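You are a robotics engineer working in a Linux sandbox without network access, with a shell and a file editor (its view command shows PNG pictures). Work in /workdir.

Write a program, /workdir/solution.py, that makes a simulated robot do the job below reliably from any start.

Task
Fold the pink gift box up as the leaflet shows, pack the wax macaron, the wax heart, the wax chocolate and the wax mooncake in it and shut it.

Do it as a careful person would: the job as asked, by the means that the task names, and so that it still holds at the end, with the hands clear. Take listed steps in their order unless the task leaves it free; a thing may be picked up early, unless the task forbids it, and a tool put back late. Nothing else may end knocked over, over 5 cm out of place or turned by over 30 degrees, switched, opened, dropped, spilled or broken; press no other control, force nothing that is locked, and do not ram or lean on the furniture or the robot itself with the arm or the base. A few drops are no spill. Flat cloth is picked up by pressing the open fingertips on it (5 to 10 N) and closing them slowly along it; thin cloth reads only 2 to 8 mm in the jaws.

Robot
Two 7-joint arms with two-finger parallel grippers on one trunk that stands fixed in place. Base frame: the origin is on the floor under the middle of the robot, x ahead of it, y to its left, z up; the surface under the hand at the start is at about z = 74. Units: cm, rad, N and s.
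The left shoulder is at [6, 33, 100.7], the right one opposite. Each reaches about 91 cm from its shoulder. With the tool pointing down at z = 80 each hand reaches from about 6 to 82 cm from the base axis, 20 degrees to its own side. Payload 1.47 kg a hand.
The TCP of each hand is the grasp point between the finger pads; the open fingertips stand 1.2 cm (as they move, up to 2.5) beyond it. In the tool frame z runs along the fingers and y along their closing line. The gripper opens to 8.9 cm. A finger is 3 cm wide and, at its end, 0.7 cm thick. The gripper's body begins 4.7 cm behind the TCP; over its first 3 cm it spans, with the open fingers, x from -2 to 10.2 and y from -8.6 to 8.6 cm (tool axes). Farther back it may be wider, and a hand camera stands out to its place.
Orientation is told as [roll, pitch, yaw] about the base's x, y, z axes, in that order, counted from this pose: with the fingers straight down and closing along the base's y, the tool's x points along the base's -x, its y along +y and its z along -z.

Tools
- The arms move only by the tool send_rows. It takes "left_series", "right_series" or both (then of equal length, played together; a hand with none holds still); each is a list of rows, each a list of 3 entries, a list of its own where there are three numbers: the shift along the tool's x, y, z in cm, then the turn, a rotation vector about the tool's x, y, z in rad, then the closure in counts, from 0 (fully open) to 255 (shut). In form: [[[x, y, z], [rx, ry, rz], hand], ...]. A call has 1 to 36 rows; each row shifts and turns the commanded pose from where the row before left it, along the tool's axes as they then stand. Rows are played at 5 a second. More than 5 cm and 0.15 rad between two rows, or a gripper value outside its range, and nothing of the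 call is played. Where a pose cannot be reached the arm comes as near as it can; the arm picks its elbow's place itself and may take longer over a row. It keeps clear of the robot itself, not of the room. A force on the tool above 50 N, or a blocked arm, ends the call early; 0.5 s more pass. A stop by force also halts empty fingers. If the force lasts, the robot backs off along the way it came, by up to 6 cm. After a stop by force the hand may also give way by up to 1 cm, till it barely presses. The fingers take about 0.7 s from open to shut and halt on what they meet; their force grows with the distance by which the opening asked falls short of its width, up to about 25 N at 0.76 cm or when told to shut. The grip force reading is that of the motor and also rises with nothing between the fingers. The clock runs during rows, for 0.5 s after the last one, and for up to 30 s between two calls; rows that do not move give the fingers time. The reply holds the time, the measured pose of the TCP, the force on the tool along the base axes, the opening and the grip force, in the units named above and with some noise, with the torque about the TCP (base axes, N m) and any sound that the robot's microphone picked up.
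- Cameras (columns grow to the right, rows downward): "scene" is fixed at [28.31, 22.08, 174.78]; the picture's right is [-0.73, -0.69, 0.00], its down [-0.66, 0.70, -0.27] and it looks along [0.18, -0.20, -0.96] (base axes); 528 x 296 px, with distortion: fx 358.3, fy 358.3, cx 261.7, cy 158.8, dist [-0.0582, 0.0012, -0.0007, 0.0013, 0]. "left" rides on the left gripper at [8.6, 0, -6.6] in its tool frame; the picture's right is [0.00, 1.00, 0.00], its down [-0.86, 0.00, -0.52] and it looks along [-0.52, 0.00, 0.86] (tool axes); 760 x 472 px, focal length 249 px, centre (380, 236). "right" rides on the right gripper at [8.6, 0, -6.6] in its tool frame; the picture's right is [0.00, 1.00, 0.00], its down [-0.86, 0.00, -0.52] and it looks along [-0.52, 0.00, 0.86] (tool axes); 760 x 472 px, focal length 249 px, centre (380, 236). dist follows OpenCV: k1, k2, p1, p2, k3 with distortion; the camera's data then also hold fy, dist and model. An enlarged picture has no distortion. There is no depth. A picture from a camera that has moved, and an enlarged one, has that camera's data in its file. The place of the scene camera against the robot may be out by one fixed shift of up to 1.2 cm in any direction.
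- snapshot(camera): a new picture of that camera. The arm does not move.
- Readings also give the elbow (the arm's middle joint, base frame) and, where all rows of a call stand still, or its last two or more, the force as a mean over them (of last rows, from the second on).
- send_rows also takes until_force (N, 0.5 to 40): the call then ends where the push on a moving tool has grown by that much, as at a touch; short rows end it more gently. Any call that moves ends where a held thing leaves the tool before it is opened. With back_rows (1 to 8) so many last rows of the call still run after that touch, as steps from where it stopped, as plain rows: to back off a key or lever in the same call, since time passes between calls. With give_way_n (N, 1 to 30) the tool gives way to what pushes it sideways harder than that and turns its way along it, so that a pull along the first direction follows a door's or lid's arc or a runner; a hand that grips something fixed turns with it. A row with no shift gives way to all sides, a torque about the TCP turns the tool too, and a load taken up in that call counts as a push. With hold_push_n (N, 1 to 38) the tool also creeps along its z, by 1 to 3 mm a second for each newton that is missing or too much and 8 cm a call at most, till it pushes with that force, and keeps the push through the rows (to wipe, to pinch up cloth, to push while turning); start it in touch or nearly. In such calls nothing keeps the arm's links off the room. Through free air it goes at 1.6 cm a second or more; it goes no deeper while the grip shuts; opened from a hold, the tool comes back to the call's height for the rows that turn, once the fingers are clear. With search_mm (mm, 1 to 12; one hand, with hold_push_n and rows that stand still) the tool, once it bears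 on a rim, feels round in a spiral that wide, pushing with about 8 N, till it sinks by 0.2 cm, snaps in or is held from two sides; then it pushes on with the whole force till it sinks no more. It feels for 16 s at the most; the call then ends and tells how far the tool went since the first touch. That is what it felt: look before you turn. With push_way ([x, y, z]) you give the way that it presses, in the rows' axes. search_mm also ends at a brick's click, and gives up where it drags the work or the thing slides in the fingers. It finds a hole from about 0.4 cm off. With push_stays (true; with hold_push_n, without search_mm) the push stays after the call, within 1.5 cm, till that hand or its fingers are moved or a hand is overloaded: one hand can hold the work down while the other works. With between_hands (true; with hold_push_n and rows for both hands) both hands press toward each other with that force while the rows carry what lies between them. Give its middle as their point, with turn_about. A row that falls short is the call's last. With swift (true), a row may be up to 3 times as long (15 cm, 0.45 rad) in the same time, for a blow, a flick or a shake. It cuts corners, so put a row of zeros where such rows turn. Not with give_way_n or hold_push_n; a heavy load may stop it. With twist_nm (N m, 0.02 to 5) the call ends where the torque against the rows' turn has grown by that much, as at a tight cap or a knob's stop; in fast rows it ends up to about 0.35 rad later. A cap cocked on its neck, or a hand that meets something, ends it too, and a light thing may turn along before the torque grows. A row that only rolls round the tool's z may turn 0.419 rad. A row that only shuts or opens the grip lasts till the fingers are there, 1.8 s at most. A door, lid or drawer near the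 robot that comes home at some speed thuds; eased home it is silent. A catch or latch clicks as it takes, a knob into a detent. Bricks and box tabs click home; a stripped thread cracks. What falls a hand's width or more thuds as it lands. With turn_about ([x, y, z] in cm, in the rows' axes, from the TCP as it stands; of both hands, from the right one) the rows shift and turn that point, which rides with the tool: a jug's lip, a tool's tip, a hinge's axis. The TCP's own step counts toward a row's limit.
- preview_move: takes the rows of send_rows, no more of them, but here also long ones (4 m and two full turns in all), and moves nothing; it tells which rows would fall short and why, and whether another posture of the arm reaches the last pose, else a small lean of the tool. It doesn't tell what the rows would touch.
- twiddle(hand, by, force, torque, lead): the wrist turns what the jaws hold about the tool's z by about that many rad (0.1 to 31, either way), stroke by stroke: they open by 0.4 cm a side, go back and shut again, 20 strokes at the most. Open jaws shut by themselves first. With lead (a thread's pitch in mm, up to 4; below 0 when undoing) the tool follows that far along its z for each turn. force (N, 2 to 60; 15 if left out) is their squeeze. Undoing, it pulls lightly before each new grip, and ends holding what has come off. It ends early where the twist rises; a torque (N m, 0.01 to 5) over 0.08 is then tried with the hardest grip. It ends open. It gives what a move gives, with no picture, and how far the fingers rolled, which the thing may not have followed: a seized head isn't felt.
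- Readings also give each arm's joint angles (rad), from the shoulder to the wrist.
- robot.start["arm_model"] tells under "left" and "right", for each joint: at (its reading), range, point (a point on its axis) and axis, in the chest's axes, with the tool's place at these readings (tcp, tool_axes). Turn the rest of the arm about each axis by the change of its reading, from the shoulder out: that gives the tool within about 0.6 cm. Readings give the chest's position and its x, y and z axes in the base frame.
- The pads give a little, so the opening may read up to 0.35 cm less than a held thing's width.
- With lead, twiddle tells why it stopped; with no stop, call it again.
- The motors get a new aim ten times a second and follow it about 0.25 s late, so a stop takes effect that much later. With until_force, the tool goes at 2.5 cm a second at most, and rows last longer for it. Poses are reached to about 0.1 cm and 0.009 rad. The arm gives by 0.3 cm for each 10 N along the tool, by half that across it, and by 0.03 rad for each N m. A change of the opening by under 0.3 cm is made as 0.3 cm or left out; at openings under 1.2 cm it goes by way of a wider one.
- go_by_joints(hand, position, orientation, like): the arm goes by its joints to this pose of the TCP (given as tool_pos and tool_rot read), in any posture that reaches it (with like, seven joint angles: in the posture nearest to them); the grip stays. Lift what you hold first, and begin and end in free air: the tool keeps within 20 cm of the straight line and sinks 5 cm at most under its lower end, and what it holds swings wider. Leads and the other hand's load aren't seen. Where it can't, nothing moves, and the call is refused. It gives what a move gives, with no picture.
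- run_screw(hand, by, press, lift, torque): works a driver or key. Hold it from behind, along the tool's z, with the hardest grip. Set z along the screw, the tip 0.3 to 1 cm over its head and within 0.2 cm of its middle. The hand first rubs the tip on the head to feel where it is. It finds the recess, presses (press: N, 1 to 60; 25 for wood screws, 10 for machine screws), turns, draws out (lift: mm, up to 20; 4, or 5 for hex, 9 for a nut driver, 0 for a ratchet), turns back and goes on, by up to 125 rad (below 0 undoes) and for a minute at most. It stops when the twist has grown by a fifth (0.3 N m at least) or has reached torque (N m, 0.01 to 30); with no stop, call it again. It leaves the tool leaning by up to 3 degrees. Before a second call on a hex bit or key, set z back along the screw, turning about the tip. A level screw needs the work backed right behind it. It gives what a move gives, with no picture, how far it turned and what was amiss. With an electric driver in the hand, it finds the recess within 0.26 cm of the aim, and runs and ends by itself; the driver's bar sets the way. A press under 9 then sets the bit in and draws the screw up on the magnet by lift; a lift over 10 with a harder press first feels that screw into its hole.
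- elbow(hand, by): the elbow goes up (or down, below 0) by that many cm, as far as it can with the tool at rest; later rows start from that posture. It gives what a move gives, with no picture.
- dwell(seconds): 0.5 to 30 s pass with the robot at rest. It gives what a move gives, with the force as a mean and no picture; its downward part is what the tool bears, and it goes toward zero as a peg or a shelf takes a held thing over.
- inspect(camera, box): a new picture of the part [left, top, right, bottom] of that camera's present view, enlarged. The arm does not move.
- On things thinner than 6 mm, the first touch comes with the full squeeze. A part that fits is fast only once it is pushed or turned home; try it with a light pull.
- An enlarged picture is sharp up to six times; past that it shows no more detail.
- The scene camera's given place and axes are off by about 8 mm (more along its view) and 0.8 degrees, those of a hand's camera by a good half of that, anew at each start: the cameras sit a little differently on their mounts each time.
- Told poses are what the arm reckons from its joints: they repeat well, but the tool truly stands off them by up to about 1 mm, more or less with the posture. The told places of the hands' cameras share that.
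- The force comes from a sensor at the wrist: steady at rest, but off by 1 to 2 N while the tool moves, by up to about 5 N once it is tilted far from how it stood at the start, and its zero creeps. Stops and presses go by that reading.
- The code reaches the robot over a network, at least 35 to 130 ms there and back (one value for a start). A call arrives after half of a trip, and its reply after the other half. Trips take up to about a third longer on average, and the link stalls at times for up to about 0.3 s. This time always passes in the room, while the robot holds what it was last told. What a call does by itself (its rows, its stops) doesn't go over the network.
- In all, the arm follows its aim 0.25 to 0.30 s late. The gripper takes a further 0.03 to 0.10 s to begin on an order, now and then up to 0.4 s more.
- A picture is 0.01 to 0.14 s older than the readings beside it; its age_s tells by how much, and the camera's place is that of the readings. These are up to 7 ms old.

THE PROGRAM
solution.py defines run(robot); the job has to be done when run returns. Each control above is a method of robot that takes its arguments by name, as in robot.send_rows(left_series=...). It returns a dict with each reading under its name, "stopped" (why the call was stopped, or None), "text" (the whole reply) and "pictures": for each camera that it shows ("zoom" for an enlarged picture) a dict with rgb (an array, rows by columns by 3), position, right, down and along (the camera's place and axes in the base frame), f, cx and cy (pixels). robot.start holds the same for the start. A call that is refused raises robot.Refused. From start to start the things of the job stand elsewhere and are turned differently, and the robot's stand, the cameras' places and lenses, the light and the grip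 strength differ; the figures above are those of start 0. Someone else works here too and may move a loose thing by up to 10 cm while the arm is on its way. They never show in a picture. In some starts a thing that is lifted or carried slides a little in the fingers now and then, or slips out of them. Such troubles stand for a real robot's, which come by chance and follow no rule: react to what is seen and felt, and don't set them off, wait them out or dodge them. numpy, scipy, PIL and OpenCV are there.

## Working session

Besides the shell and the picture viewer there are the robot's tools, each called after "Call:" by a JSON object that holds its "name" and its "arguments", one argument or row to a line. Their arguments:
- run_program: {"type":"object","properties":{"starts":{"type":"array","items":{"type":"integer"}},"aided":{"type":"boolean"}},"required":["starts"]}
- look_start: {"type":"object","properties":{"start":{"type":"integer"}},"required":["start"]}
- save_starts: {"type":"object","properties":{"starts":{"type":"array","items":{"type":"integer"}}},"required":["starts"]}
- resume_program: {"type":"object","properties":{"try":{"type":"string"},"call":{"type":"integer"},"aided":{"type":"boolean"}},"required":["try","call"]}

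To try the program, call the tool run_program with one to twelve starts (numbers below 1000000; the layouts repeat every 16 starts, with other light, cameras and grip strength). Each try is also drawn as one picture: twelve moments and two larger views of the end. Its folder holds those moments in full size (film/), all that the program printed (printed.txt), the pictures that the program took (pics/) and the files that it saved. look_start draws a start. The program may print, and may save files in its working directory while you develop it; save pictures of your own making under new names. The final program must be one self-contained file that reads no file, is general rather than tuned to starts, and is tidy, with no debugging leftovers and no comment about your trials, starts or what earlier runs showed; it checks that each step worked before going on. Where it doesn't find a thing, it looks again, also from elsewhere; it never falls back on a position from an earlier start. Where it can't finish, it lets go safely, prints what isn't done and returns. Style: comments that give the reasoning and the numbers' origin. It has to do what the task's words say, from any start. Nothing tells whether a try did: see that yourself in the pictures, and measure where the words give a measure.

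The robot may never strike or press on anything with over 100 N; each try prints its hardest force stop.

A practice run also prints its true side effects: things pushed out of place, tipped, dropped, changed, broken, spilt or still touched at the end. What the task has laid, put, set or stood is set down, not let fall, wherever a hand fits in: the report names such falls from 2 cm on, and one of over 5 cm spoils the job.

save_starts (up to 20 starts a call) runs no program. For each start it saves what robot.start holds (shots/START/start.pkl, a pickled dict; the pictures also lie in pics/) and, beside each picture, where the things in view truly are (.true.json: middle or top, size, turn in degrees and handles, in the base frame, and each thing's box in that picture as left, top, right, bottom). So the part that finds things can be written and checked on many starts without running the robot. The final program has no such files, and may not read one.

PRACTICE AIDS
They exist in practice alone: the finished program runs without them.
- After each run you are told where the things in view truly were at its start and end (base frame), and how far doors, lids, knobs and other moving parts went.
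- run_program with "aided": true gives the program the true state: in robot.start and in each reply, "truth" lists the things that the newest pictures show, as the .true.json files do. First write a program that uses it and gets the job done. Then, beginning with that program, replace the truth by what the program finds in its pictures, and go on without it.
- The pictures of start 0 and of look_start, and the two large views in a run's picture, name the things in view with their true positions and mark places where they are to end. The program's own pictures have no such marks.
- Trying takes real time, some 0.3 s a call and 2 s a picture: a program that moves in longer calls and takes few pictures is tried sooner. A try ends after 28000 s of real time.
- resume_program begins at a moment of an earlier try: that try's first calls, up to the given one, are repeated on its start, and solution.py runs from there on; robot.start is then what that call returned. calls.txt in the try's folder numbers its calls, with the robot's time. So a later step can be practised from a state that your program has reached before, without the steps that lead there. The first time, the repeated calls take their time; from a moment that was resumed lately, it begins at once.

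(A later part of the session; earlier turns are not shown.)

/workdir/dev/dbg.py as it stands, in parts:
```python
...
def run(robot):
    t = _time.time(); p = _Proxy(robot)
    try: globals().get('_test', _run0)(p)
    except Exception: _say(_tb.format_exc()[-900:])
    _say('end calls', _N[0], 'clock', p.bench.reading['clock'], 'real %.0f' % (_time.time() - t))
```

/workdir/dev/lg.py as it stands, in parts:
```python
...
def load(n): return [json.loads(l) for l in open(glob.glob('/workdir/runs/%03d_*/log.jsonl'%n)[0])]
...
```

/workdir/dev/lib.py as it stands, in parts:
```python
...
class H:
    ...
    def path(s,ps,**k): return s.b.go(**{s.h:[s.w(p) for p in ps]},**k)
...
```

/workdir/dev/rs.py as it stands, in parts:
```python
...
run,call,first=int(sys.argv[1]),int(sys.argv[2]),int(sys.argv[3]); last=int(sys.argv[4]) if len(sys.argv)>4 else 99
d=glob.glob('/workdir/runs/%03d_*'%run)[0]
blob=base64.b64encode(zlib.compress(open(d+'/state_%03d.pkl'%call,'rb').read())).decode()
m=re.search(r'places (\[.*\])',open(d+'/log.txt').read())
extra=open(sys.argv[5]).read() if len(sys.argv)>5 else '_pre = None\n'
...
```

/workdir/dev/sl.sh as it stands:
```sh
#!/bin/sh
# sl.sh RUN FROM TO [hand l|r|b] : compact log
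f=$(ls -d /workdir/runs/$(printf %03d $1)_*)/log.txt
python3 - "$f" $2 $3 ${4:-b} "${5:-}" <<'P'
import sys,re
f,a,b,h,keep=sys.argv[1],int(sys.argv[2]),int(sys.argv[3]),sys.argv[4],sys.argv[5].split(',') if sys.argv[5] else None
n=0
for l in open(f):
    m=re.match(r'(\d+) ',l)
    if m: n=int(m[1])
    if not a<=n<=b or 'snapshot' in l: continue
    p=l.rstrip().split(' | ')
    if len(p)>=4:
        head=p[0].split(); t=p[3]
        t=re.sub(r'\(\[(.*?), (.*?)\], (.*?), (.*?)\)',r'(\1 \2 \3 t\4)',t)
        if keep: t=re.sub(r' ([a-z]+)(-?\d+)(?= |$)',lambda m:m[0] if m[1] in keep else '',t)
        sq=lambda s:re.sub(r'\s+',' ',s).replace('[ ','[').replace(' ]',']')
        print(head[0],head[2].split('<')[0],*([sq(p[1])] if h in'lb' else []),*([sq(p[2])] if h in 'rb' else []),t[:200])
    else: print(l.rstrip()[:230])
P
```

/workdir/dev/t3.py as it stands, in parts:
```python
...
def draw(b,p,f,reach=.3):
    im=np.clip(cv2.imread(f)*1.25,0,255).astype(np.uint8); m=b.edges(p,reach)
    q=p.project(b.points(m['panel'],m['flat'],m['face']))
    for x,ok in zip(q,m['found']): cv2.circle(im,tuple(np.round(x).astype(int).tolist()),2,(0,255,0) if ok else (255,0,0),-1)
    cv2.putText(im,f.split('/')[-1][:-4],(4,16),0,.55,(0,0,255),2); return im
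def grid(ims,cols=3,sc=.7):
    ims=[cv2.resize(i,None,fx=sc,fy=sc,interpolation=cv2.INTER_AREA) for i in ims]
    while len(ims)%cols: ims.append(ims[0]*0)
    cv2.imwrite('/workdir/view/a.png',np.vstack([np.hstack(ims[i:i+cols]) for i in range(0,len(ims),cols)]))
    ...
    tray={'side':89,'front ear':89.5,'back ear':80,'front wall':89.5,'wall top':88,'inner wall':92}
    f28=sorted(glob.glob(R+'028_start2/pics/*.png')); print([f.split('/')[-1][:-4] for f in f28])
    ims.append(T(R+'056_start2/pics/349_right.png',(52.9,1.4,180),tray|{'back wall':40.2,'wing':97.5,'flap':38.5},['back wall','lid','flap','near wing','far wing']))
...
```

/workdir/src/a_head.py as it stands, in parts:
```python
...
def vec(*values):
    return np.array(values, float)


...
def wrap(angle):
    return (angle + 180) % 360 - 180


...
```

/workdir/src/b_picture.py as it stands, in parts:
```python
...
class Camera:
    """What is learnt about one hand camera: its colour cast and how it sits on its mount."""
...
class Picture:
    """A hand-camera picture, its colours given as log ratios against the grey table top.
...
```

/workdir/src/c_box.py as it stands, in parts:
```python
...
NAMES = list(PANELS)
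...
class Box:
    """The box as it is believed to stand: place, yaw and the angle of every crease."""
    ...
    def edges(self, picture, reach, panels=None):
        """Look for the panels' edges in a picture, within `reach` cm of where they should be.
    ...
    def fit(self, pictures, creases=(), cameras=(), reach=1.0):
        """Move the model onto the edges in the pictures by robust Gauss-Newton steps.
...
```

```bash
cd /workdir && sh dev/sl.sh 68 293 365 b bw,lid,nbe,fbe,nw,fw,fla,ns,fs | cut -c1-230; ls runs/068_start2 runs/068_start2/pics; nproc
```

```text
## look 293 stand_by:903<_resume:1776 s0.98 [51.83  0.61  1.38] err [-0.07  0.01 -0.62] fw88/89 wt89/89 iw90/90
294 rise:665 l [1.92 -7.87 19.99] F[-0.2 0. -0.4] w0.00 r [1.87 14.17 15.01] F[-0.1 0.3 0.2] w0.00 (51.9 0.6 -178.0 t0) fw89 nbe76 fbe74
295 swing:671 l [9.11 -29.61 23.56] F[0.2 -0.3 -0.2] w0.00 r [1.88 14.17 15.01] F[-0.2 0.5 0.] w0.00 (51.9 0.6 -178.0 t0) ns89 nbe76 fbe74
## plan 295 right chocolate [ 50.9 -37.4] -> [47.2 12.4] pick -2 put 2 lean 0
296 swing:671 l [9.1 -29.61 23.58] F[0.1 -0.3 -0.2] w0.00 r [1.8 38.01 12.34] F[-0.2 0.3 0.1] w0.00 (51.9 0.6 -178.0 t0)
297 swing:675 l [9.1 -29.62 23.58] F[0.1 -0.3 -0.2] w0.00 r [1.79 37.98 12.58] F[-0.2 0.2 0.1] w5.40 (51.9 0.6 -178.0 t0)
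299 pick_up:1062 l [9.11 -29.62 23.59] F[-0. -0.4 -0.1] w0.00 r [1.53 37.54 5.53] F[0. 0.5 0.4] w4.90 (51.9 0.6 -178.0 t0) nbe76 fbe74
301 pick_up:1062 l [9.11 -29.62 23.58] F[-0. -0.4 -0.1] w0.00 r [1.45 37.55 3.15] F[-0.1 0.6 0.3] w4.90 (51.9 0.6 -178.0 t0) nbe76 fbe74
302 pick_up:1063 l [9.1 -29.62 23.58] F[-0. -0.5 -0.2] w0.00 r [1.46 37.54 0.47] F[-0.1 0.2 0.1] w4.90 (51.9 0.6 -178.0 t0) nbe76 fbe74
303 grip:620 l [9.1 -29.62 23.58] F[-0. -0.4 -0.2] w0.00 r [1.46 37.54 0.33] F[-0. 0.3 0.3] w3.19 (51.9 0.6 -178.0 t0) nbe76 fbe74
304 put_down:1078 l [9.1 -29.63 23.58] F[-0. -0.1 -0.3] w0.00 r [4.3 -10.83 3.91] F[-0.1 0.5 -0.2] w3.19 (51.9 0.6 -178.0 t0) fw89 ns89 nbe76 fs89 fbe74
305 put_down:1078 l [9.1 -29.62 23.58] F[-0.1 0. -0.3] w0.00 r [4.36 -11.96 1.48] F[-0.1 0.3 0.4] w3.19 (51.9 0.6 -178.0 t0) fw89 ns89 nbe76 fs89 fbe74
306 put_down:1081 l [9.1 -29.62 23.58] F[-0.1 -0.1 -0.3] w0.00 r [4.35 -11.89 0.32] F[-0.2 0.3 0.6] w3.19 (51.9 0.6 -178.0 t0) fw89 ns89 nbe76 fs89 fbe74
307 grip:620 l [9.1 -29.62 23.58] F[-0.1 -0.1 -0.4] w0.00 r [4.35 -11.89 0.35] F[-0.1 0.4 0.3] w3.99 (51.9 0.6 -178.0 t0) fw89 ns89 nbe76 fs89 fbe74
308 rise:665 l [9.1 -29.62 23.58] F[-0.1 -0.3 -0.3] w0.00 r [4.4 -11.89 8.94] F[0.2 0.6 0.2] w3.99 (51.9 0.6 -178.0 t0) fw89 ns89 nbe76 fs89 fbe74
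carried mac[53.2 21.8][-0.1  0.1] hea[70.3 13.6][ 0.5 -0. ] cho[47.2 12.5][-0.   0.1] moo[ 69.5 -29.9][-0.1  0. ]
310 rise:665 l [9.1 -29.62 23.58] F[-0.1 -0.3 -0.3] w0.00 r [4.39 -11.86 11.98] F[-0.1 0.3 0.2] w3.99 (51.9 0.6 -178.0 t0) fw89 ns89 nbe76 fs89
311 swing:671 l [9.1 -29.62 23.58] F[0.1 -0.2 -0.2] w0.00 r [2.02 13.97 15.04] F[0. 0.3 0.] w3.99 (51.9 0.6 -178.0 t0) ns89 nbe76 fbe74
312 swing:675 l [9.1 -29.62 23.58] F[0.1 -0.3 -0.2] w0.00 r [2.02 13.97 15.02] F[-0. 0.3 -0.1] w0.00 (51.9 0.6 -178.0 t0) ns89 nbe76 fbe74
313 swing:671 l [1.98 -7.99 14.98] F[-0. -0.3 -0.1] w0.00 r [2. 14.01 15.01] F[0. 0.4 0.2] w0.00 (51.9 0.6 -178.0 t0) fw89 ns89 nbe76
look 315 stand_by:903<settle:972 s0.98 [51.82  0.58  1.4 ] err [-0.08 -0.02 -0.6 ]
316 rise:665 l [1.98 -8.04 20.05] F[0. 0.1 -0.3] w0.00 r [1.98 13.97 15.01] F[0. 0.4 0.2] w0.00 (51.9 0.6 -178.0 t0) fw89 nbe76 fbe74
317 swing:671 l [9.13 -29.68 23.57] F[-0.2 0.1 -0.2] w0.00 r [1.99 13.97 15.01] F[-0.2 0.4 0.3] w0.00 (51.9 0.6 -178.0 t0) ns89 nbe76 fbe74
## plan 317 right mooncake [ 69.5 -29.9] -> [57.6 12.4] pick 102 put 101 lean 0
318 swing:671 l [9.11 -29.66 23.56] F[0.1 0.1 -0.2] w0.00 r [-16.85 30.88 12.32] F[0. 0.4 0.1] w0.00 (51.9 0.6 -178.0 t0) fbe74
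319 swing:675 l [9.11 -29.66 23.56] F[0.1 0.1 -0.3] w0.00 r [-16.84 30.87 12.62] F[-0. 0.3 0.1] w5.74 (51.9 0.6 -178.0 t0) fbe74
321 pick_up:1062 l [9.12 -29.66 23.56] F[0.3 0.3 -0.4] w0.00 r [-16.79 30.85 5.7] F[0.1 0.5 0.5] w5.74 (51.9 0.6 -178.0 t0) nbe76 fs89 fbe74
323 pick_up:1062 l [9.11 -29.66 23.56] F[0.1 -0. -0.3] w0.00 r [-16.67 30.84 3.26] F[0.1 0.7 -0.3] w5.74 (51.9 0.6 -178.0 t0) nbe76 fs89 fbe74
324 pick_up:1063 l [9.11 -29.66 23.56] F[-0.1 0. -0.3] w0.00 r [-16.82 30.81 0.7] F[0.1 0.2 0.2] w5.74 (51.9 0.6 -178.0 t0) nbe76 fs89 fbe74
325 grip:620 l [9.11 -29.66 23.56] F[0. 0. -0.3] w0.00 r [-16.8 30.89 0.4] F[-0.1 0.3 0.5] w4.03 (51.9 0.6 -178.0 t0) nbe76 fs89 fbe74
326 put_down:1078 l [9.11 -29.66 23.56] F[-0.1 0.1 -0.3] w0.00 r [-9.68 -5.32 5.1] F[-0.2 0.5 -0.2] w4.03 (51.9 0.6 -178.0 t0) fw89 ns89 nbe76 fs89 fbe74
327 put_down:1078 l [9.11 -29.67 23.56] F[-0.1 0. -0.2] w0.00 r [-6.14 -11.71 1.38] F[-0.1 0.5 0.2] w4.03 (51.9 0.6 -178.0 t0) fw89 ns89 fs89 fbe74
328 put_down:1081 l [9.11 -29.66 23.56] F[0. 0.1 -0.1] w0.00 r [-6.02 -11.61 0.4] F[0.1 0.6 0.7] w4.03 (51.9 0.6 -178.0 t0) fw89 ns89 fs89 fbe74
329 grip:620 l [9.11 -29.66 23.56] F[-0. 0.1 -0.2] w0.00 r [-6.08 -11.68 0.53] F[-0. 0.4 0.2] w4.83 (51.9 0.6 -178.0 t0) fw89 ns89 fs89 fbe74
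330 rise:665 l [9.1 -29.66 23.55] F[-0.1 -0.3 -0.1] w0.00 r [-6. -11.66 8.87] F[-0.5 0.6 -0.4] w4.83 (51.9 0.6 -178.0 t0) fw89 ns89 nbe76 fs89 fbe74
carried mac[53.2 21.8][-0.1  0.1] hea[70.2 13.6][0.4 0. ] cho[47.  12.5][-0.2  0.1] moo[57.4 12.4][-0.2  0.1]
332 rise:665 l [9.11 -29.66 23.56] F[-0.1 -0.1 -0.1] w0.00 r [-6.02 -11.71 11.89] F[-0.2 0.3 0.2] w4.83 (51.9 0.6 -178.0 t0) fw89 ns89 nbe76 fs89 fbe74
333 swing:671 l [9.11 -29.66 23.56] F[-0. -0.1 -0.3] w0.00 r [2.03 14.02 15.09] F[0.1 0.2 0.3] w4.83 (51.9 0.6 -178.0 t0) ns89 nbe76 fs89 fbe74
334 swing:675 l [9.11 -29.66 23.56] F[0. -0. -0.2] w0.00 r [2. 14.01 14.93] F[-0. 0.3 0.1] w0.00 (51.9 0.6 -178.0 t0) ns89 nbe76 fs89 fbe74
335 swing:671 l [1.99 -7.95 14.99] F[0.4 -0. -0.2] w0.00 r [1.99 14.02 14.94] F[0.2 0.3 -0.1] w0.00 (51.9 0.6 -178.0 t0) fw89 ns89 nbe76
look 337 stand_by:903<settle:972 s0.95 [51.83  0.6   1.39] err [-0.07  0.   -0.61]
338 swing:671 l [2. -7.96 15.01] F[0.2 -0.1 -0.2] w0.00 r [2.01 20.02 24.01] F[0. 0.3 0.1] w0.00 (51.9 0.6 -178.0 t0) fw89 ns89 nbe76 fs89 fbe74
339 swing:671 l [0. -5.53 11.98] F[0.5 -0. -0.3] w0.00 r [1.99 20.01 24.01] F[-0.2 0.4 0.2] w0.00 (51.9 0.6 -178.0 t0) fw89 ns89 nbe76 fs89 fbe74
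340 swing:675 l [0. -5.53 11.96] F[0.5 -0. -0.3] w3.00 r [2. 20. 24.01] F[-0.2 0.3 0.2] w0.00 (51.9 0.6 -178.0 t0) fw89 ns89 nbe76 fs89 fbe74
look 341 pinch_front:1351<raise_back_wall:1377 s0.80 [51.48  0.51  2.47] err [-0.42 -0.09  0.47]
342 pinch_front:1352 l [-0. -5.51 1.82] F[-0. -0.4 0.2] w3.00 r [2.02 19.89 24.02] F[-0.2 0.4 0.1] w0.00 (51.9 0.6 -178.0 t0) fw89 ns89 nbe76 fs89 fbe74
343 grip:620 l [0.04 -5.53 1.81] F[-0. -0.3 -0.1] w0.95 r [2.02 19.88 24.01] F[-0.2 0.3 0.1] w0.00 (51.8 0.5 -179.0 t0) fw89 ns89 nbe76 fs89 fbe74
344 swing:671 l [0.03 -5.52 1.81] F[-0.1 -0.2 0.] w0.95 r [0.03 20.58 18.87] F[-0. 0.1 -0.2] w0.00 (51.8 0.5 -179.0 t0) fw90 ns89 nbe76 fs89 fbe74
345 swing:675 l [0.03 -5.54 1.81] F[0.2 -0.2 0.] w0.95 r [-0.01 20.73 18.93] F[0.2 0.1 -0.3] w5.02 (51.8 0.5 -179.0 t0) fw90 ns89 nbe76 fs89 fbe74
346 raise_back_wall:1379 l [0. -6.58 1.76] F[0.4 -0.2 -0.3] w0.95 r [-0.01 20.73 18.94] F[0.1 0.1 -0.4] w5.02 (51.9 1.7 -178.0 t35) fw89 ns89 nbe76 fs89 fbe74
347 raise_back_wall:1380 l [0.01 -6.6 1.75] F[0.2 -0.2 -0.3] w0.95 r [-0.03 14.07 14.27] F[0.1 -0.1 -0.3] w5.05 (51.9 1.7 -178.0 t35) fw89 ns89 fs89
348 grip:620 l [-0. -6.6 1.76] F[0.4 -0.3 -0.2] w0.95 r [0.01 13.92 14.15] F[0.2 0.2 -0.4] w0.27 (51.9 1.7 -178.0 t35) fw90 ns89 fs89
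349 raise_back_wall:1385 l [-0.23 -6.06 1.83] F[1.3 -9.2 3.6] w1.25 r [-0.2 6.84 12.51] F[-1.6 9.7 0.] w0.68 (52.1 0.8 -178.0 t9) fw91 lid73 fla-12 ns89 fs89
350 wait:750 l [-0.08 -5.79 1.79] F[1. -4.8 2.] w0.95 r [-0.13 6.27 12.78] F[-1.1 4.8 0.2] w0.30 (52.0 0.8 -178.0 t1) fw91 lid18 fla-3 ns89 fs89
351 raise_back_wall:1387 l [0. -5.51 1.81] F[0.3 -2.6 0.8] w0.95 r [-0.07 13.19 10.52] F[-0.1 2. -0.1] w0.30 (51.9 0.5 -178.0 t0) fw90 lid5 ns89 fs89
352 grip:620 l [0.01 -5.44 1.79] F[0.2 -0.3 0.2] w0.95 r [-0.06 13.19 10.53] F[0. 0.4 -0.1] w3.99 (51.9 0.4 -178.0 t0) fw90 lid18 ns89 fs89
353 raise_back_wall:1389 l [0.01 -5.45 1.8] F[0.1 -0.2 -0.2] w0.95 r [-0.04 18.44 16.8] F[0.1 0.1 -0.1] w3.99 (51.9 0.4 -178.0 t0) fw90 ns89 nbe83 fs89 fbe83
354 grip:620 l [-0. -5.44 1.78] F[0. -0. -0.1] w2.96 r [-0.06 18.44 16.8] F[0.2 0.1 -0.2] w3.99 (51.9 0.4 -178.0 t0) fw89 ns89 nbe83 fs89 fbe83
355 rise:665 l [-0.03 -5.46 12.03] F[0.2 -0.1 -0.4] w2.96 r [-0.06 18.43 16.8] F[0.3 0.1 -0.3] w3.99 (51.9 0.4 -178.0 t0) fw89 lid18 ns89 fs89
356 swing:671 l [2.04 -8.01 14.98] F[0.2 -0. -0.2] w2.96 r [-0.05 18.43 16.8] F[0.2 0.1 -0.1] w3.99 (51.9 0.4 -178.0 t0) fw89 lid18 ns89
357 swing:675 l [2.03 -7.99 15.01] F[0.2 0. -0.3] w0.00 r [-0.06 18.44 16.8] F[0. 0.2 -0.1] w3.99 (51.9 0.4 -178.0 t0) fw89 lid18 ns89
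358 rise:665 l [2.02 -8. 15.] F[0.1 -0. -0.4] w0.00 r [-0.02 18.51 18.93] F[0. 0.3 -0.1] w3.99 (51.9 0.4 -178.0 t0) fw89 lid18 ns89
359 swing:671 l [2. -7.99 15.] F[0.3 0.1 -0.4] w0.00 r [2.03 13.98 21.98] F[-0.2 0.7 0.5] w3.99 (51.9 0.4 -178.0 t0) fw89 lid18 ns89 fs89
360 swing:675 l [2. -7.99 14.99] F[0.3 0.2 -0.3] w0.00 r [2.02 13.98 21.96] F[-0.3 0.5 0.1] w0.00 (51.9 0.4 -178.0 t0) fw89 lid18 ns89 fs89
## look 362 stand_by:903<_resume:1776 s0.71 [51.88  0.43  2.27] err [-0.02  0.03  0.27] bw49/0
363 swing:671 l [2.44 -8.08 14.99] F[0.1 0.2 -0.3] w0.00 r [1.95 22.03 24.03] F[-0.4 0.3 0.2] w0.00 (51.9 0.4 -178.0 t0) fw89 lid18 ns89 nbe83 fs89
364 swing:671 l [-0. -5.45 12.01] F[0.3 -0.1 -0.5] w0.00 r [1.94 22. 24.02] F[-0.2 0.4 0.2] w0.00 (51.9 0.4 -178.0 t0) fw89 ns89 nbe83 fs89 fbe83
365 swing:675 l [0.01 -5.46 11.99] F[0.3 -0.1 -0.4] w3.00 r [1.95 22. 24.02] F[-0.1 0.4 0.1] w0.00 (51.9 0.4 -178.0 t0) fw89 ns89 nbe83 fs89 fbe83
runs/068_start2:
calls.txt
film
film.png
log.txt
looks.pkl
pics
printed.txt
solution.py
state_229.pkl
state_293.pkl
state_315.pkl
state_337.pkl
state_362.pkl
state_422.pkl
state_483.pkl
state_541.pkl
state_598.pkl
state_658.pkl
state_715.pkl

runs/068_start2/pics:
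249_right.json
249_right.png
254_right.json
254_right.png
265_left.json
265_left.png
266_right.json
266_right.png
285_left.json
285_left.png
333_left.json
333_left.png
334_right.json
334_right.png
339_right.json
339_right.png
341_right.json
341_right.png
351_right.json
351_right.png
357_left.json
357_left.png
358_right.json
358_right.png
363_right.json
363_right.png
365_right.json
365_right.png
375_right.json
375_right.png
380_left.json
380_left.png
381_right.json
381_right.png
385_left.json
385_left.png
407_left.json
407_left.png
408_right.json
408_right.png
412_left.json
412_left.png
472_left.json
472_left.png
473_right.json
473_right.png
478_left.json
478_left.png
480_left.json
480_left.png
489_left.json
489_left.png
492_left.json
492_left.png
494_left.json
494_left.png
504_left.json
504_left.png
507_left.json
507_left.png
509_left.json
509_left.png
518_left.json
518_left.png
521_left.json
521_left.png
523_left.json
523_left.png
533_left.json
533_left.png
536_left.json
536_left.png
537_right.json
537_right.png
581_left.json
581_left.png
595_left.json
595_left.png
596_right.json
596_right.png
640_left.json
640_left.png
654_left.json
654_left.png
655_right.json
655_right.png
701_left.json
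701_left.png
715_left.json
715_left.png
716_right.json
716_right.png
760_left.json
760_left.png
773_left.json
773_left.png
774_right.json
774_right.png
2
```

```bash
cd /workdir && cat dev/t1.py; python3 - <<'E'
import pickle
L=pickle.load(open('runs/068_start2/looks.pkl','rb'))
for l in L: print(l['n'],l['hands'],l['where'],len(l['scans']))
print(L[-1]['truth'].keys()); print(L[-1]['truth']['pink gift box']); print(L[-1]['truth']['pink gift box lid']);print(L[-1]['truth']['wax heart'])
E
sh dev/sl.sh 68 366 424 r bw,lid,nw,fw,fla | cut -c1-200
```

```text
import sys,time; sys.path.insert(0,'/workdir/dev')
from col import things; from vis import load; import glob
exec(''.join(open(f).read() for f in sorted(glob.glob('/workdir/src/[a-d]_*.py'))))
np.set_printoptions(precision=2,suppress=True,linewidth=200)
def pics(d,pat='*'):
    cams={'left':Camera(),'right':Camera()}
    return cams,[Picture(load(f),cams[f.split('_')[-1][:-4]]) for f in sorted(glob.glob(d+'/pics/'+pat+'.png')) if '000_' not in f and 'scene' not in f and 'zoom' not in f]
if __name__=='__main__':
  res=[]
  for d in sorted(glob.glob('/workdir/runs/063_*')):
    n=int(d.split('start')[1]); t=things(n)['pink gift box']; cams,P=pics(d); t0=time.time()
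    b=Box(55,0,180); b.search(P,16,48); t1=time.time(); s0=b.fit(P,reach=1.5); e0=vec(b['x'],b['y'],wrap(b['yaw']-t['yaw']))-[*t['centre'][:2],0]
    s=b.fit(P,cameras=cams.values()); s=b.fit(P,cameras=cams.values(),reach=.4)
    print(n,'%.2f %.2f'%(s0,s),e0,vec(b['x'],b['y'],wrap(b['yaw']-t['yaw']))-[*t['centre'][:2],0],cams['left'].mount,cams['right'].mount,'%.1f %.1f'%(t1-t0,time.time()-t1))
    for p in P:
        m=b.edges(p,.5); f=m['found']; res.append(np.c_[m['flat'][f],m['offset'][f]/m['scale'][f]])
  r=np.vstack(res); import collections; G=collections.defaultdict(list)
  for u,v,o in r: G[(round(abs(u),2),round(v,2))].append(o)
  print(' '.join('%g,%g:%.2f'%(*k,np.median(o)) for k,o in sorted(G.items(),key=lambda x:x[0][1]) if len(o)>8 and abs(np.median(o))>.045))
  print(np.median(r[:,2]),np.std(r[:,2]))
217 ['right'] slide:936<settle:969 0
227 ['left', 'right'] stand_by:903<settle:972 0
245 ['left'] roll_front:1293<_resume:1776 0
291 ['left', 'right'] stand_by:903<_resume:1776 1
313 ['left', 'right'] stand_by:903<settle:972 0
335 ['left', 'right'] stand_by:903<settle:972 0
340 ['left'] pinch_front:1351<raise_back_wall:1377 0
360 ['left', 'right'] stand_by:903<_resume:1776 1
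365 ['left'] pinch_front:1351<fold_lid_edges:1470 0
420 ['left', 'right'] stand_by:903<_resume:1776 4
481 ['left', 'right'] stand_by:903<_resume:1776 0
525 ['left'] shut_lid:1537<_resume:1776 0
539 ['left', 'right'] stand_by:903<_resume:1776 1
583 ['left'] shut_lid:1537<_resume:1776 0
596 ['left', 'right'] stand_by:903<_resume:1776 1
642 ['left'] shut_lid:1537<_resume:1776 0
656 ['left', 'right'] stand_by:903<_resume:1776 1
700 ['left'] shut_lid:1537<_resume:1776 0
713 ['left', 'right'] stand_by:903<_resume:1776 1
dict_keys(['pink gift box', 'wax macaron', 'pink gift box inside', 'wax heart', 'wax chocolate', 'wax mooncake', 'pink gift box inner wall', 'pink gift box right back ear', 'pink gift box lid', 'pink gift box back wall', 'pink gift box left back ear', 'pink gift box right lid wing', 'pink gift box lid flap', 'pink gift box wall top', 'pink gift box left lid wing', 'pink gift box right front ear', 'pink gift box right side', 'pink gift box left side', 'pink gift box left front ear', 'pink gift box front wall', 'gift box leaflet'])
{'name': 'pink gift box', 'centre': [50.1, 5.5, 74.1], 'size': [15.3, 11.8, 0.3], 'yaw': -175.0, 'tilt': 0, 'foot_top_z': [74.0, 74.3]}
{'name': 'pink gift box lid', 'centre': [50.1, 4.8, 78.1], 'moves': 'turns', 'axis': [-1.0, -0.08, 0.0], 'pivot': [50.6, -0.6, 78.0], 'now': 93.0, 'shut_open': [90.0, 0.0]}
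{'name': 'wax heart', 'centre': [46.7, 3.0, 75.2], 'size': [4.3, 3.6, 1.8], 'yaw': -116.0, 'tilt': 0, 'foot_top_z': [74.3, 76.1]}
look 366 pinch_front:1351<fold_lid_edges:1470 s0.78 [51.64  0.46  2.58] err [-0.26  0.06  0.58]
367 pinch_front:1352 r [1.83 22.03 24.02] F[-0.1 0.4 0.] w0.00 (51.9 0.4 -178.0 t0) fw89 bw38
368 grip:620 r [1.83 22.03 24.02] F[-0.1 0.5 0.2] w0.00 (51.9 0.5 -178.0 t0) fw90 bw38
369 fold_lid_edges:1471 r [1.85 22.03 24.03] F[-0.2 0.5 0.1] w0.00 (52.0 0.4 -178.0 t0) fw90 bw38
370 swing:671 r [11.14 19.43 15.6] F[-0.1 0.2 0.] w0.00 (52.1 0.4 -178.0 t0) fw90 bw38
371 swing:675 r [11.21 19.58 15.82] F[-0.2 0.2 -0.] w5.51 (52.1 0.4 -178.0 t0) fw90 bw38
372 fold_wing:1423 r [9.61 13.45 8.74] F[-0.2 0.5 -0.1] w5.51 (52.1 0.4 -178.0 t0) fw90 lid18
373 grip:620 r [9.54 13.41 8.51] F[0.5 2.1 -0.] w0.30 (52.1 0.4 -178.0 t0) fw90 lid8
374 fold_wing:1426 r [6.14 9.84 11.13] F[-1.9 1.5 -1.6] w0.30 (51.9 0.3 -179.0 t2) fw91 lid10 nw114
375 wait:750 r [6.15 9.82 11.13] F[-2. 1. -1.6] w0.30 (51.9 0.3 -179.0 t2) fw91 lid10 nw114
376 fold_wing:1428 r [7.98 11.15 10.58] F[-1.5 0.1 -1.5] w0.27 (52.0 0.3 -178.0 t1) fw91 lid7 nw69
377 grip:620 r [7.98 11.23 10.54] F[-0.2 0.2 -0.2] w3.00 (52.1 0.3 -178.0 t0) fw90 lid17 nw67
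378 fold_wing:1430 r [8.52 14.79 17.08] F[0.3 0.2 -0.3] w3.00 (52.1 0.3 -178.0 t0) fw90 nw67
379 fold_wing:1431 r [9.05 19.86 13.63] F[0.2 -0. -0.4] w6.99 (52.2 0.4 -178.0 t0) fw90 nw67
380 fold_wing:1434 r [9.1 10.75 10.69] F[0. 0.6 -0.4] w6.99 (52.2 0.4 -178.0 t0) fw90 lid27 nw67
381 fold_wing:1436 r [7.61 11.5 10.22] F[0.7 0.6 0.1] w3.08 (52.2 0.3 -178.0 t0) fw90 lid28 nw72
382 fold_wing:1436 r [7.2 11.15 10.4] F[2. 0.7 0.3] w1.98 (52.6 0.5 -176.0 t0) fw90 lid30 nw96 stopped in row 7 (right hand): the held thing left the tool; the commanded pose is now the measured one
383 fold_wing:1436 r [7.18 11.23 10.32] F[3. 0.9 0.6] w1.98 (52.6 0.4 -176.0 t0) fw90 lid31 nw96
384 fold_wing:1437 r [5.17 10.86 10.47] F[5.4 1.1 0.6] w2.01 (52.9 0.5 -174.0 t1) fw90 lid34 nw139
385 fold_wing:1438 r [5. 11.28 10.33] F[2.4 0.8 0.1] w1.37 (52.6 0.4 -176.0 t0) fw90 lid27 nw161
386 wait:750 r [5. 11.3 10.34] F[2.7 0.9 0.4] w1.37 (52.6 0.4 -176.0 t0) fw90 lid27 nw161
387 fold_wing:1440 r [6.13 17.73 16.39] F[0.2 -0.2 0.1] w5.97 (52.4 0.4 -177.0 t0) fw90
388 swing:671 r [-11.24 19.63 15.78] F[0.8 -0.2 -0.4] w6.00 (52.4 0.4 -177.0 t0) fw90
389 swing:675 r [-11.21 19.58 15.74] F[0.4 0.1 -0.1] w5.47 (52.4 0.4 -177.0 t0) fw90
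390 fold_wing:1423 r [-9.57 13.5 8.79] F[0.4 0.3 -0.4] w5.47 (52.4 0.4 -177.0 t0) fw90 lid26
391 grip:620 r [-9.56 13.41 8.57] F[-0.2 1.5 -0.] w0.30 (52.4 0.5 -177.0 t0) fw90 lid8
392 fold_wing:1426 r [-6.61 10.03 11.37] F[-6.8 1.7 -0.1] w0.34 (52.1 0.2 -178.0 t2) fw90 lid9 fla-15 fw113
393 wait:750 r [-6.59 10.06 11.38] F[-6.7 1.9 0.2] w0.34 (52.2 0.2 -178.0 t2) fw90 lid9 fla-15 fw113
394 fold_wing:1428 r [-8.18 11.26 10.66] F[-2.2 1.8 -0.2] w0.34 (52.2 0.3 -178.0 t1) fw90 lid8 fla-5 fw70
395 grip:620 r [-8.03 11.23 10.58] F[-0.1 0.2 -0.] w3.00 (52.4 0.3 -177.0 t1) fw90 lid16 fla-5 fw67
396 fold_wing:1430 r [-8.39 14.74 17.06] F[0.1 -0. -0.2] w3.00 (52.4 0.4 -177.0 t1) fw90 fla-5 fw67
397 fold_wing:1431 r [-9.08 19.92 13.6] F[0.4 0.1 -0.2] w6.99 (52.4 0.4 -177.0 t1) fw90 fla-5 fw67
398 fold_wing:1434 r [-9.07 10.82 10.6] F[0. 0.4 -0.2] w6.99 (52.4 0.4 -177.0 t1) fw90 lid25 fla-4 fw67
399 fold_wing:1436 r [-7.66 11.59 10.25] F[-2.2 0.2 -0.4] w3.12 (52.3 0.2 -178.0 t1) fw90 lid25 fla-4 fw94
400 fold_wing:1436 r [-7.25 11.37 10.47] F[-3.5 2.3 -0.2] w1.63 (52.1 0.2 -179.0 t1) fw90 lid23 fla-4 fw140
401 fold_wing:1437 r [-4.95 10.88 10.65] F[-2.5 0.5 0.1] w2.01 (52.1 0.3 -178.0 t1) fw90 lid24 fla-4 fw150
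402 fold_wing:1438 r [-4.95 11.24 10.42] F[-0.8 0.6 -0.2] w1.33 (52.2 0.4 -178.0 t1) fw90 lid24 fla-4 fw164
403 wait:750 r [-4.99 11.24 10.45] F[-1.1 0.7 0.] w1.33 (52.3 0.4 -177.0 t1) fw90 lid24 fla-4 fw164
404 fold_wing:1440 r [-6.08 17.64 16.47] F[-0. -0.2 -0.2] w6.00 (52.4 0.4 -177.0 t1) fw90 fla-4
405 swing:671 r [0.01 19.51 15.81] F[0.2 -0.1 0.1] w6.00 (52.4 0.4 -177.0 t1) fw90 fla-4
406 fold_flap:1456 r [0.03 16.03 11.6] F[-0.1 -0. -0.1] w6.00 (52.4 0.4 -177.0 t1) fw90 lid23 fla-4 nw92
407 grip:620 r [0.04 15.75 11.34] F[0.7 -0.1 -0.1] w0.30 (52.4 0.4 -177.0 t1) fw90 lid19 fla-5 nw92
408 fold_flap:1459 r [-0.06 16.69 10.52] F[-0.5 -1.5 -0.4] w0.27 (52.4 0.3 -177.0 t1) fw90 lid18 fla63 nw92
409 wait:750 r [-0.06 16.65 10.5] F[-0.2 -1.1 -0.3] w0.27 (52.4 0.3 -177.0 t1) fw90 lid19 fla63 nw92
410 fold_flap:1461 r [0.02 16.54 10.85] F[-0.4 -1.9 -1.1] w0.27 (52.4 0.3 -177.0 t1) fw90 lid18 fla39 nw92
411 grip:620 r [0.02 16.59 10.96] F[-0.2 0.1 -0.1] w3.99 (52.4 0.4 -177.0 t1) fw90 lid18 fla36 nw92
412 fold_flap:1463 r [0.04 16.82 18.38] F[-0.3 0.3 0.1] w3.99 (52.4 0.4 -177.0 t1) fw90 fla36
413 fold_lid_edges:1477 r [0.03 16.79 18.34] F[-0.2 0.3 0.] w3.99 (52.4 0.4 -177.0 t1) fw89 fla36
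414 grip:620 r [0.03 16.8 18.35] F[-0.2 0.2 0.1] w3.99 (52.4 0.5 -177.0 t0) fw89 fla36
415 rise:665 r [0.02 16.79 18.34] F[-0.4 0.2 0.1] w3.99 (52.4 0.5 -177.0 t0) fw89 lid18 fla36 nw92
416 swing:671 r [0.03 16.8 18.34] F[-0.3 0.2 0.] w3.99 (52.4 0.5 -177.0 t0) fw89 lid18 fla36 nw92 fw98
417 swing:675 r [0.03 16.8 18.35] F[-0.2 0.2 0.] w3.99 (52.4 0.5 -177.0 t0) fw89 lid18 fla36 nw92 fw98
418 rise:665 r [0.03 16.83 19.] F[-0.2 0.2 0.1] w3.99 (52.4 0.5 -177.0 t0) fw89 lid18 fla36 nw92 fw98
419 swing:671 r [1.99 13.94 21.99] F[-0.5 0.4 0.1] w3.99 (52.4 0.5 -177.0 t0) fw89 lid18 fla36 nw92 fw98
420 swing:675 r [1.99 13.95 21.96] F[-0.3 0.3 0.1] w0.00 (52.4 0.5 -177.0 t0) fw89 lid18 fla36 nw92 fw98
## look 422 stand_by:903<_resume:1776 s0.89 [52.31  0.48  2.92] err [-0.09 -0.02 -0.08] bw47/38 fw116/98 nw110/92 fla118/36
423 swing:671 r [11.84 29.9 23.57] F[-0.2 0.3 -0.1] w0.00 (52.4 0.5 -177.0 t0) fw89 bw30
## plan 423 left macaron [53.3 21.7] -> [55.6 -2.1] pick -13 put 92 lean -34
424 swing:671 r [11.82 29.89 23.58] F[0. 0.3 0.3] w0.00 (52.4 0.5 -177.0 t0) fw89 fla36 nw92
```

View /workdir/runs/068_start2/film.png

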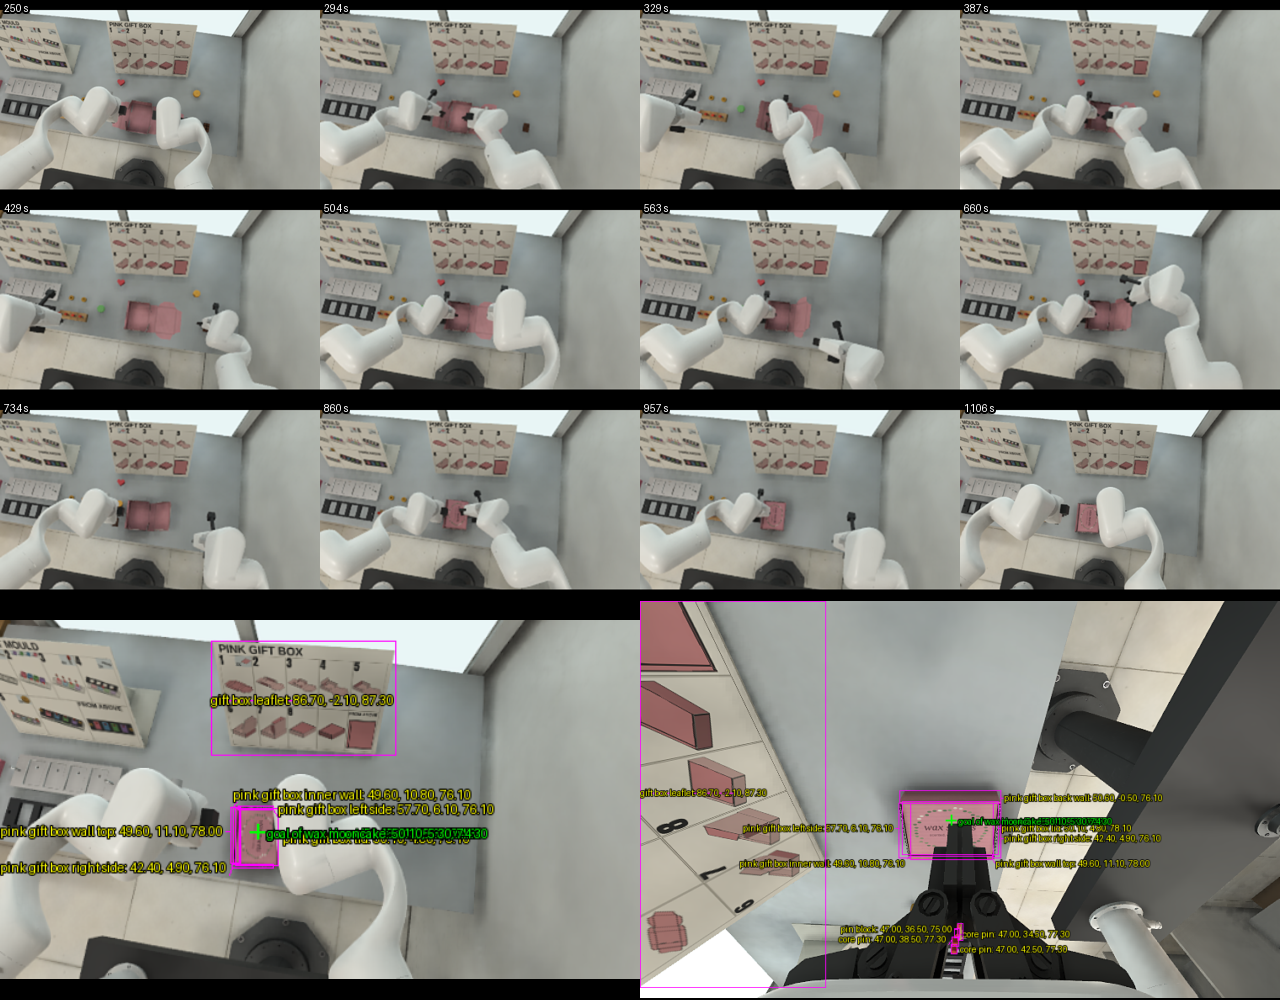

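```bash
cd /workdir && cat > dev/lk.py <<'E'
"""Offline access to the looks of a run."""
import sys,re,pickle,os
sys.path.insert(0,'/workdir/dev')
from t1 import *
from t3 import draw,grid
MAP={n:'pink gift box '+n.replace('near','right').replace('far','left').replace('wing','lid wing').replace('flap','lid flap') for n in NAMES[1:]}
ab=lambda n:''.join(w[0] for w in n.split()) if ' ' in n else n[:3]
def files(d):
    calls=[int(m[1]) for l in open(d+'/log.txt') if (m:=re.match(r'(\d+) .* snap',l))]
    fs=[f for f in sorted(glob.glob(d+'/pics/*.png'),key=lambda f:int(os.path.basename(f).split('_')[0])) if '/000_' not in f]
    assert len(fs)>=len(calls),(len(fs),len(calls))
    return dict(zip(calls,fs[len(fs)-len(calls):]))
def looks(run):
    d=glob.glob('/workdir/runs/%03d_*'%run)[0]; F=files(d)
    for l in pickle.load(open(d+'/looks.pkl','rb')):
        cams={}
        for k,(g,m) in l['cams'].items(): c=cams[k]=Camera(); c.grey=g; c.mount=m.copy()
        l['files']=[F[l['n']+1+i] for i in range(len(l['hands']))]
        assert all(h in f for h,f in zip(l['hands'],l['files']))
        l['P']=lambda l=l,cams=cams:[Picture(load(f),cams[h]) for h,f in zip(l['hands'],l['files'])]
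        yield l
def boxof(state):
    b=Box(0,0,0); b.state.update(state); return b
def err(b,l):
    t=l['truth']['pink gift box']; return vec(b['x']-t['centre'][0],b['y']-t['centre'][1],wrap(b['yaw']-t['yaw']))
E
cat > /tmp/a.py <<'E'
import sys; sys.path.insert(0,'/workdir/dev')
from lk import *
L={l['n']:l for l in looks(68)}
ims=[]
for n,true in ((360,{'back wall':38,'lid':18,'near back ear':83,'far back ear':83}),(420,{'back wall':30,'lid':18,'near wing':92,'far wing':98,'flap':36,'near back ear':83,'far back ear':83}),(539,{'back wall':87,'lid':93,'flap':85,'near wing':95,'far wing':95})):
    l=L[n]; b=boxof(l['after']); b.state.update(true); P=l['P']()
    s=b.fit(P,list(true),reach=.5); print(n,s,err(b,l),{ab(k):round(b[k],1) for k in true})
    ims+=[draw(b,p,f) for p,f in zip(P,l['files'])]
grid(ims,2,.9)
E
python3 /tmp/a.py
```

```text
360 0.8567335243553008 [-0.02  0.05  0.19] {'bw': np.float64(39.2), 'lid': np.float64(16.3), 'nbe': np.float64(82.9), 'fbe': np.float64(83.8)}
420 0.8237410071942446 [-0.09 -0.02  0.17] {'bw': np.float64(30.5), 'lid': np.float64(17.6), 'nw': np.float64(92.4), 'fw': np.float64(98.8), 'fla': np.float64(35.2), 'nbe': np.float64(83.1), 'fbe': np.float64(82.9)}
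539 0.9661654135338346 [-0.09 -0.02 -0.49] {'bw': np.float64(84.5), 'lid': np.float64(93.7), 'fla': np.float64(85.0), 'nw': np.float64(95.0), 'fw': np.float64(95.0)}
```

View /workdir/view/a.png

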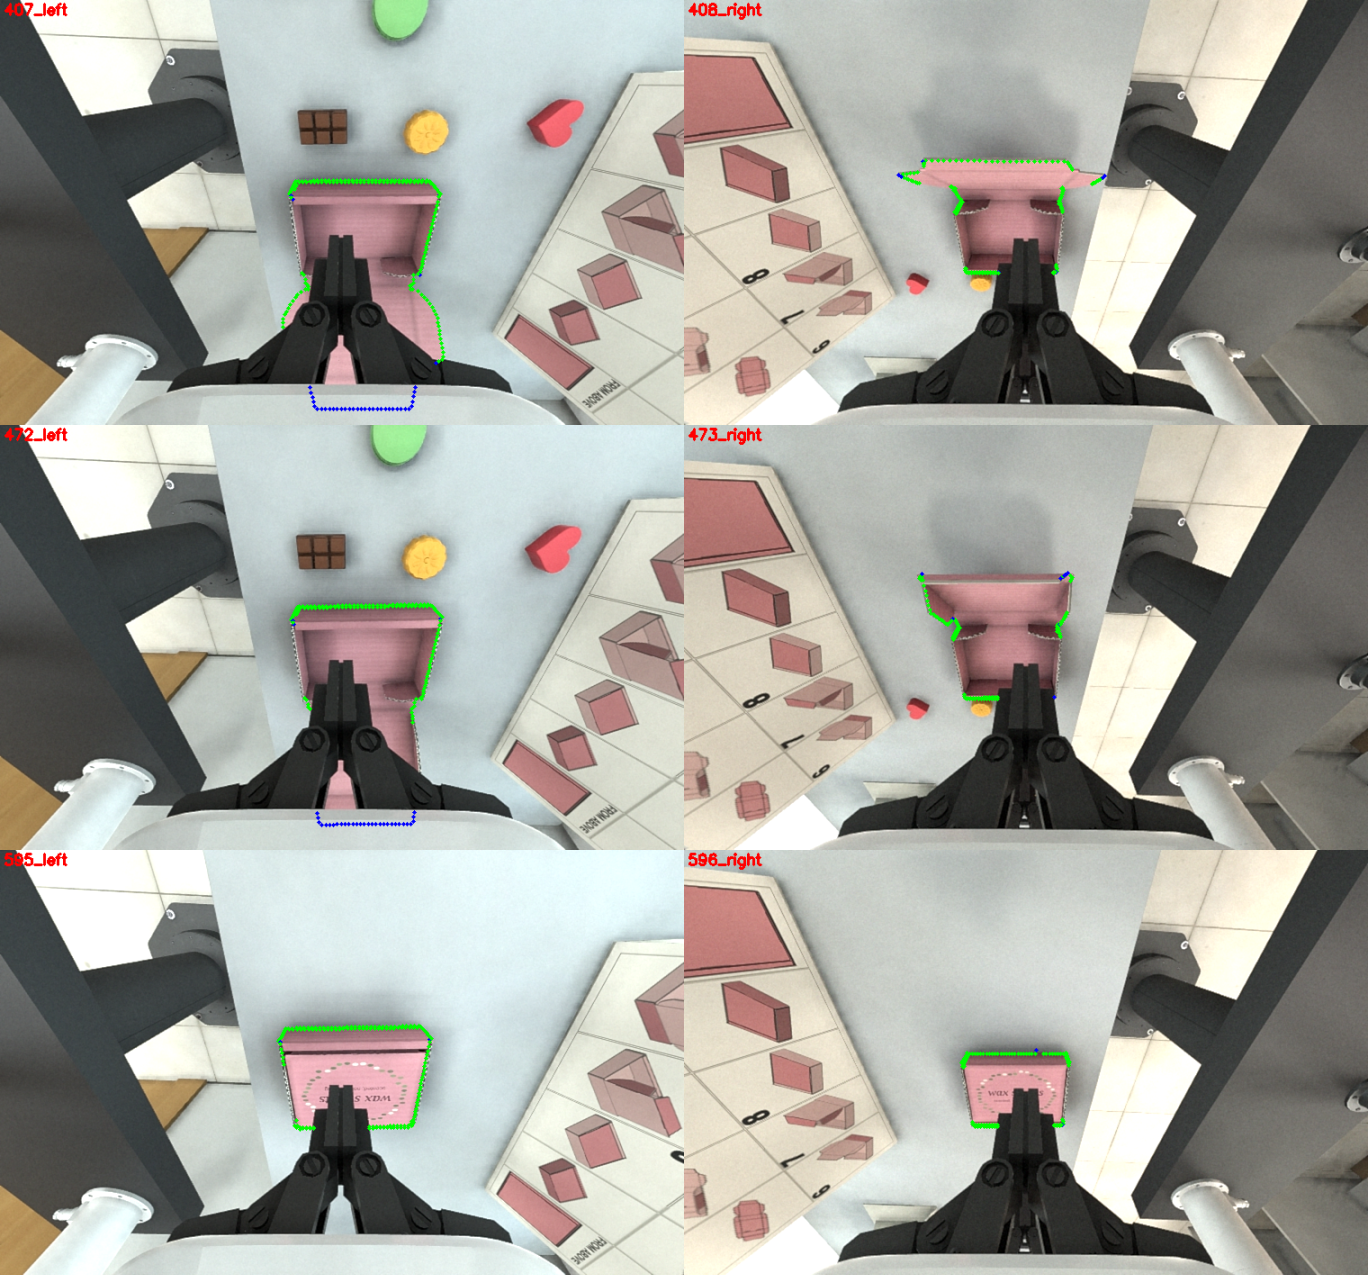

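```bash
cd /workdir && cat > /tmp/a.py <<'E'
import sys; sys.path.insert(0,'/workdir/dev')
from lk import *
L={l['n']:l for l in looks(68)}
ims=[]
for n in (217,245,340,365,525,583):
    l=L[n]; b=boxof(l['after']); P=l['P']()
    print(n,err(b,l),{ab(k):(round(b[k]),round(l['truth'].get(MAP[k],{'now':-99})['now'])) for k in NAMES[1:]})
    ims+=[draw(b,p,f) for p,f in zip(P,l['files'])]
    t=time.time(); b.edges(P[0],.25); t1=time.time(); b.fit(P,NAMES[1:]); print('   ',err(b,l),t1-t,time.time()-t1,{ab(k):round(b[k]) for k in NAMES[1:]})
grid(ims,2,.9)
E
python3 /tmp/a.py
```

```text
217 [-0.06  0.   -0.27] {'fw': (0, 0), 'wt': (14, 13), 'iw': (-1, 1), 'bw': (0, 0), 'lid': (0, 0), 'fla': (0, 0), 'ns': (78, 78), 'nw': (0, 0), 'nbe': (78, 76), 'nfe': (76, 76), 'fs': (77, 76), 'fbe': (91, 74), 'ffe': (75, 74)}
    [-0.13  0.08 -0.05] 0.010638713836669922 0.11459517478942871 {'fw': 0, 'wt': 11, 'iw': -4, 'bw': 2, 'lid': -1, 'fla': -1, 'ns': 76, 'nw': -1, 'nbe': 77, 'nfe': 77, 'fs': 76, 'fbe': 75, 'ffe': 74}
245 [-0.02  0.29  0.08] {'fw': (0, 0), 'wt': (14, 13), 'iw': (-1, 1), 'bw': (0, 0), 'lid': (0, 0), 'fla': (0, 0), 'ns': (78, 86), 'nw': (0, 0), 'nbe': (78, 76), 'nfe': (76, 83), 'fs': (77, 85), 'fbe': (91, 74), 'ffe': (75, 81)}
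    [-0.09 -0.12 -0.66] 0.008024930953979492 0.09671640396118164 {'fw': 3, 'wt': 15, 'iw': 0, 'bw': 1, 'lid': -7, 'fla': 0, 'ns': 86, 'nw': -3, 'nbe': 78, 'nfe': 76, 'fs': 83, 'fbe': 79, 'ffe': 80}
340 [-0.42 -0.09  0.47] {'fw': (0, 0), 'wt': (89, 89), 'iw': (90, 90), 'bw': (0, 0), 'lid': (0, 0), 'fla': (0, 0), 'ns': (89, 89), 'nw': (0, 0), 'nbe': (78, 76), 'nfe': (89, 90), 'fs': (89, 89), 'fbe': (91, 74), 'ffe': (89, 90)}
    [-0.1  -0.19 -0.55] 0.010255813598632812 0.11221861839294434 {'fw': 0, 'wt': 89, 'iw': 90, 'bw': 1, 'lid': 0, 'fla': 0, 'ns': 88, 'nw': -1, 'nbe': 79, 'nfe': 89, 'fs': 91, 'fbe': 75, 'ffe': 89}
365 [-0.26  0.06  0.58] {'fw': (0, 0), 'wt': (89, 85), 'iw': (90, 94), 'bw': (49, 0), 'lid': (0, 18), 'fla': (0, -1), 'ns': (89, 89), 'nw': (0, 0), 'nbe': (78, 83), 'nfe': (89, 90), 'fs': (89, 89), 'fbe': (91, 83), 'ffe': (89, 90)}
    [-0.29 -0.1   0.79] 0.009260892868041992 0.09807872772216797 {'fw': -1, 'wt': 89, 'iw': 90, 'bw': 38, 'lid': 17, 'fla': -1, 'ns': 92, 'nw': -1, 'nbe': 84, 'nfe': 89, 'fs': 88, 'fbe': 85, 'ffe': 89}
525 [ 0.08 -0.18 -0.11] {'fw': (116, 97), 'wt': (89, 86), 'iw': (90, 93), 'bw': (87, 87), 'lid': (93, 93), 'fla': (86, 86), 'ns': (89, 89), 'nw': (110, 92), 'nbe': (78, 89), 'nfe': (89, 90), 'fs': (89, 89), 'fbe': (91, 89), 'ffe': (89, 90)}
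    [ 0.11 -0.95 -0.09] 0.00775909423828125 0.09566903114318848 {'fw': 116, 'wt': 89, 'iw': 90, 'bw': 98, 'lid': 93, 'fla': 86, 'ns': 88, 'nw': 110, 'nbe': 87, 'nfe': 89, 'fs': 91, 'fbe': 86, 'ffe': 89}
583 [ 0.04 -0.19  0.31] {'fw': (116, 97), 'wt': (89, 92), 'iw': (90, 89), 'bw': (87, 87), 'lid': (93, 94), 'fla': (86, 84), 'ns': (89, 89), 'nw': (110, 92), 'nbe': (78, 89), 'nfe': (89, 90), 'fs': (89, 89), 'fbe': (91, 89), 'ffe': (89, 90)}
    [-0.1  -0.27  0.29] 0.008049964904785156 0.09077715873718262 {'fw': 116, 'wt': 89, 'iw': 90, 'bw': 88, 'lid': 91, 'fla': 86, 'ns': 91, 'nw': 110, 'nbe': 70, 'nfe': 89, 'fs': 89, 'fbe': 91, 'ffe': 89}
```

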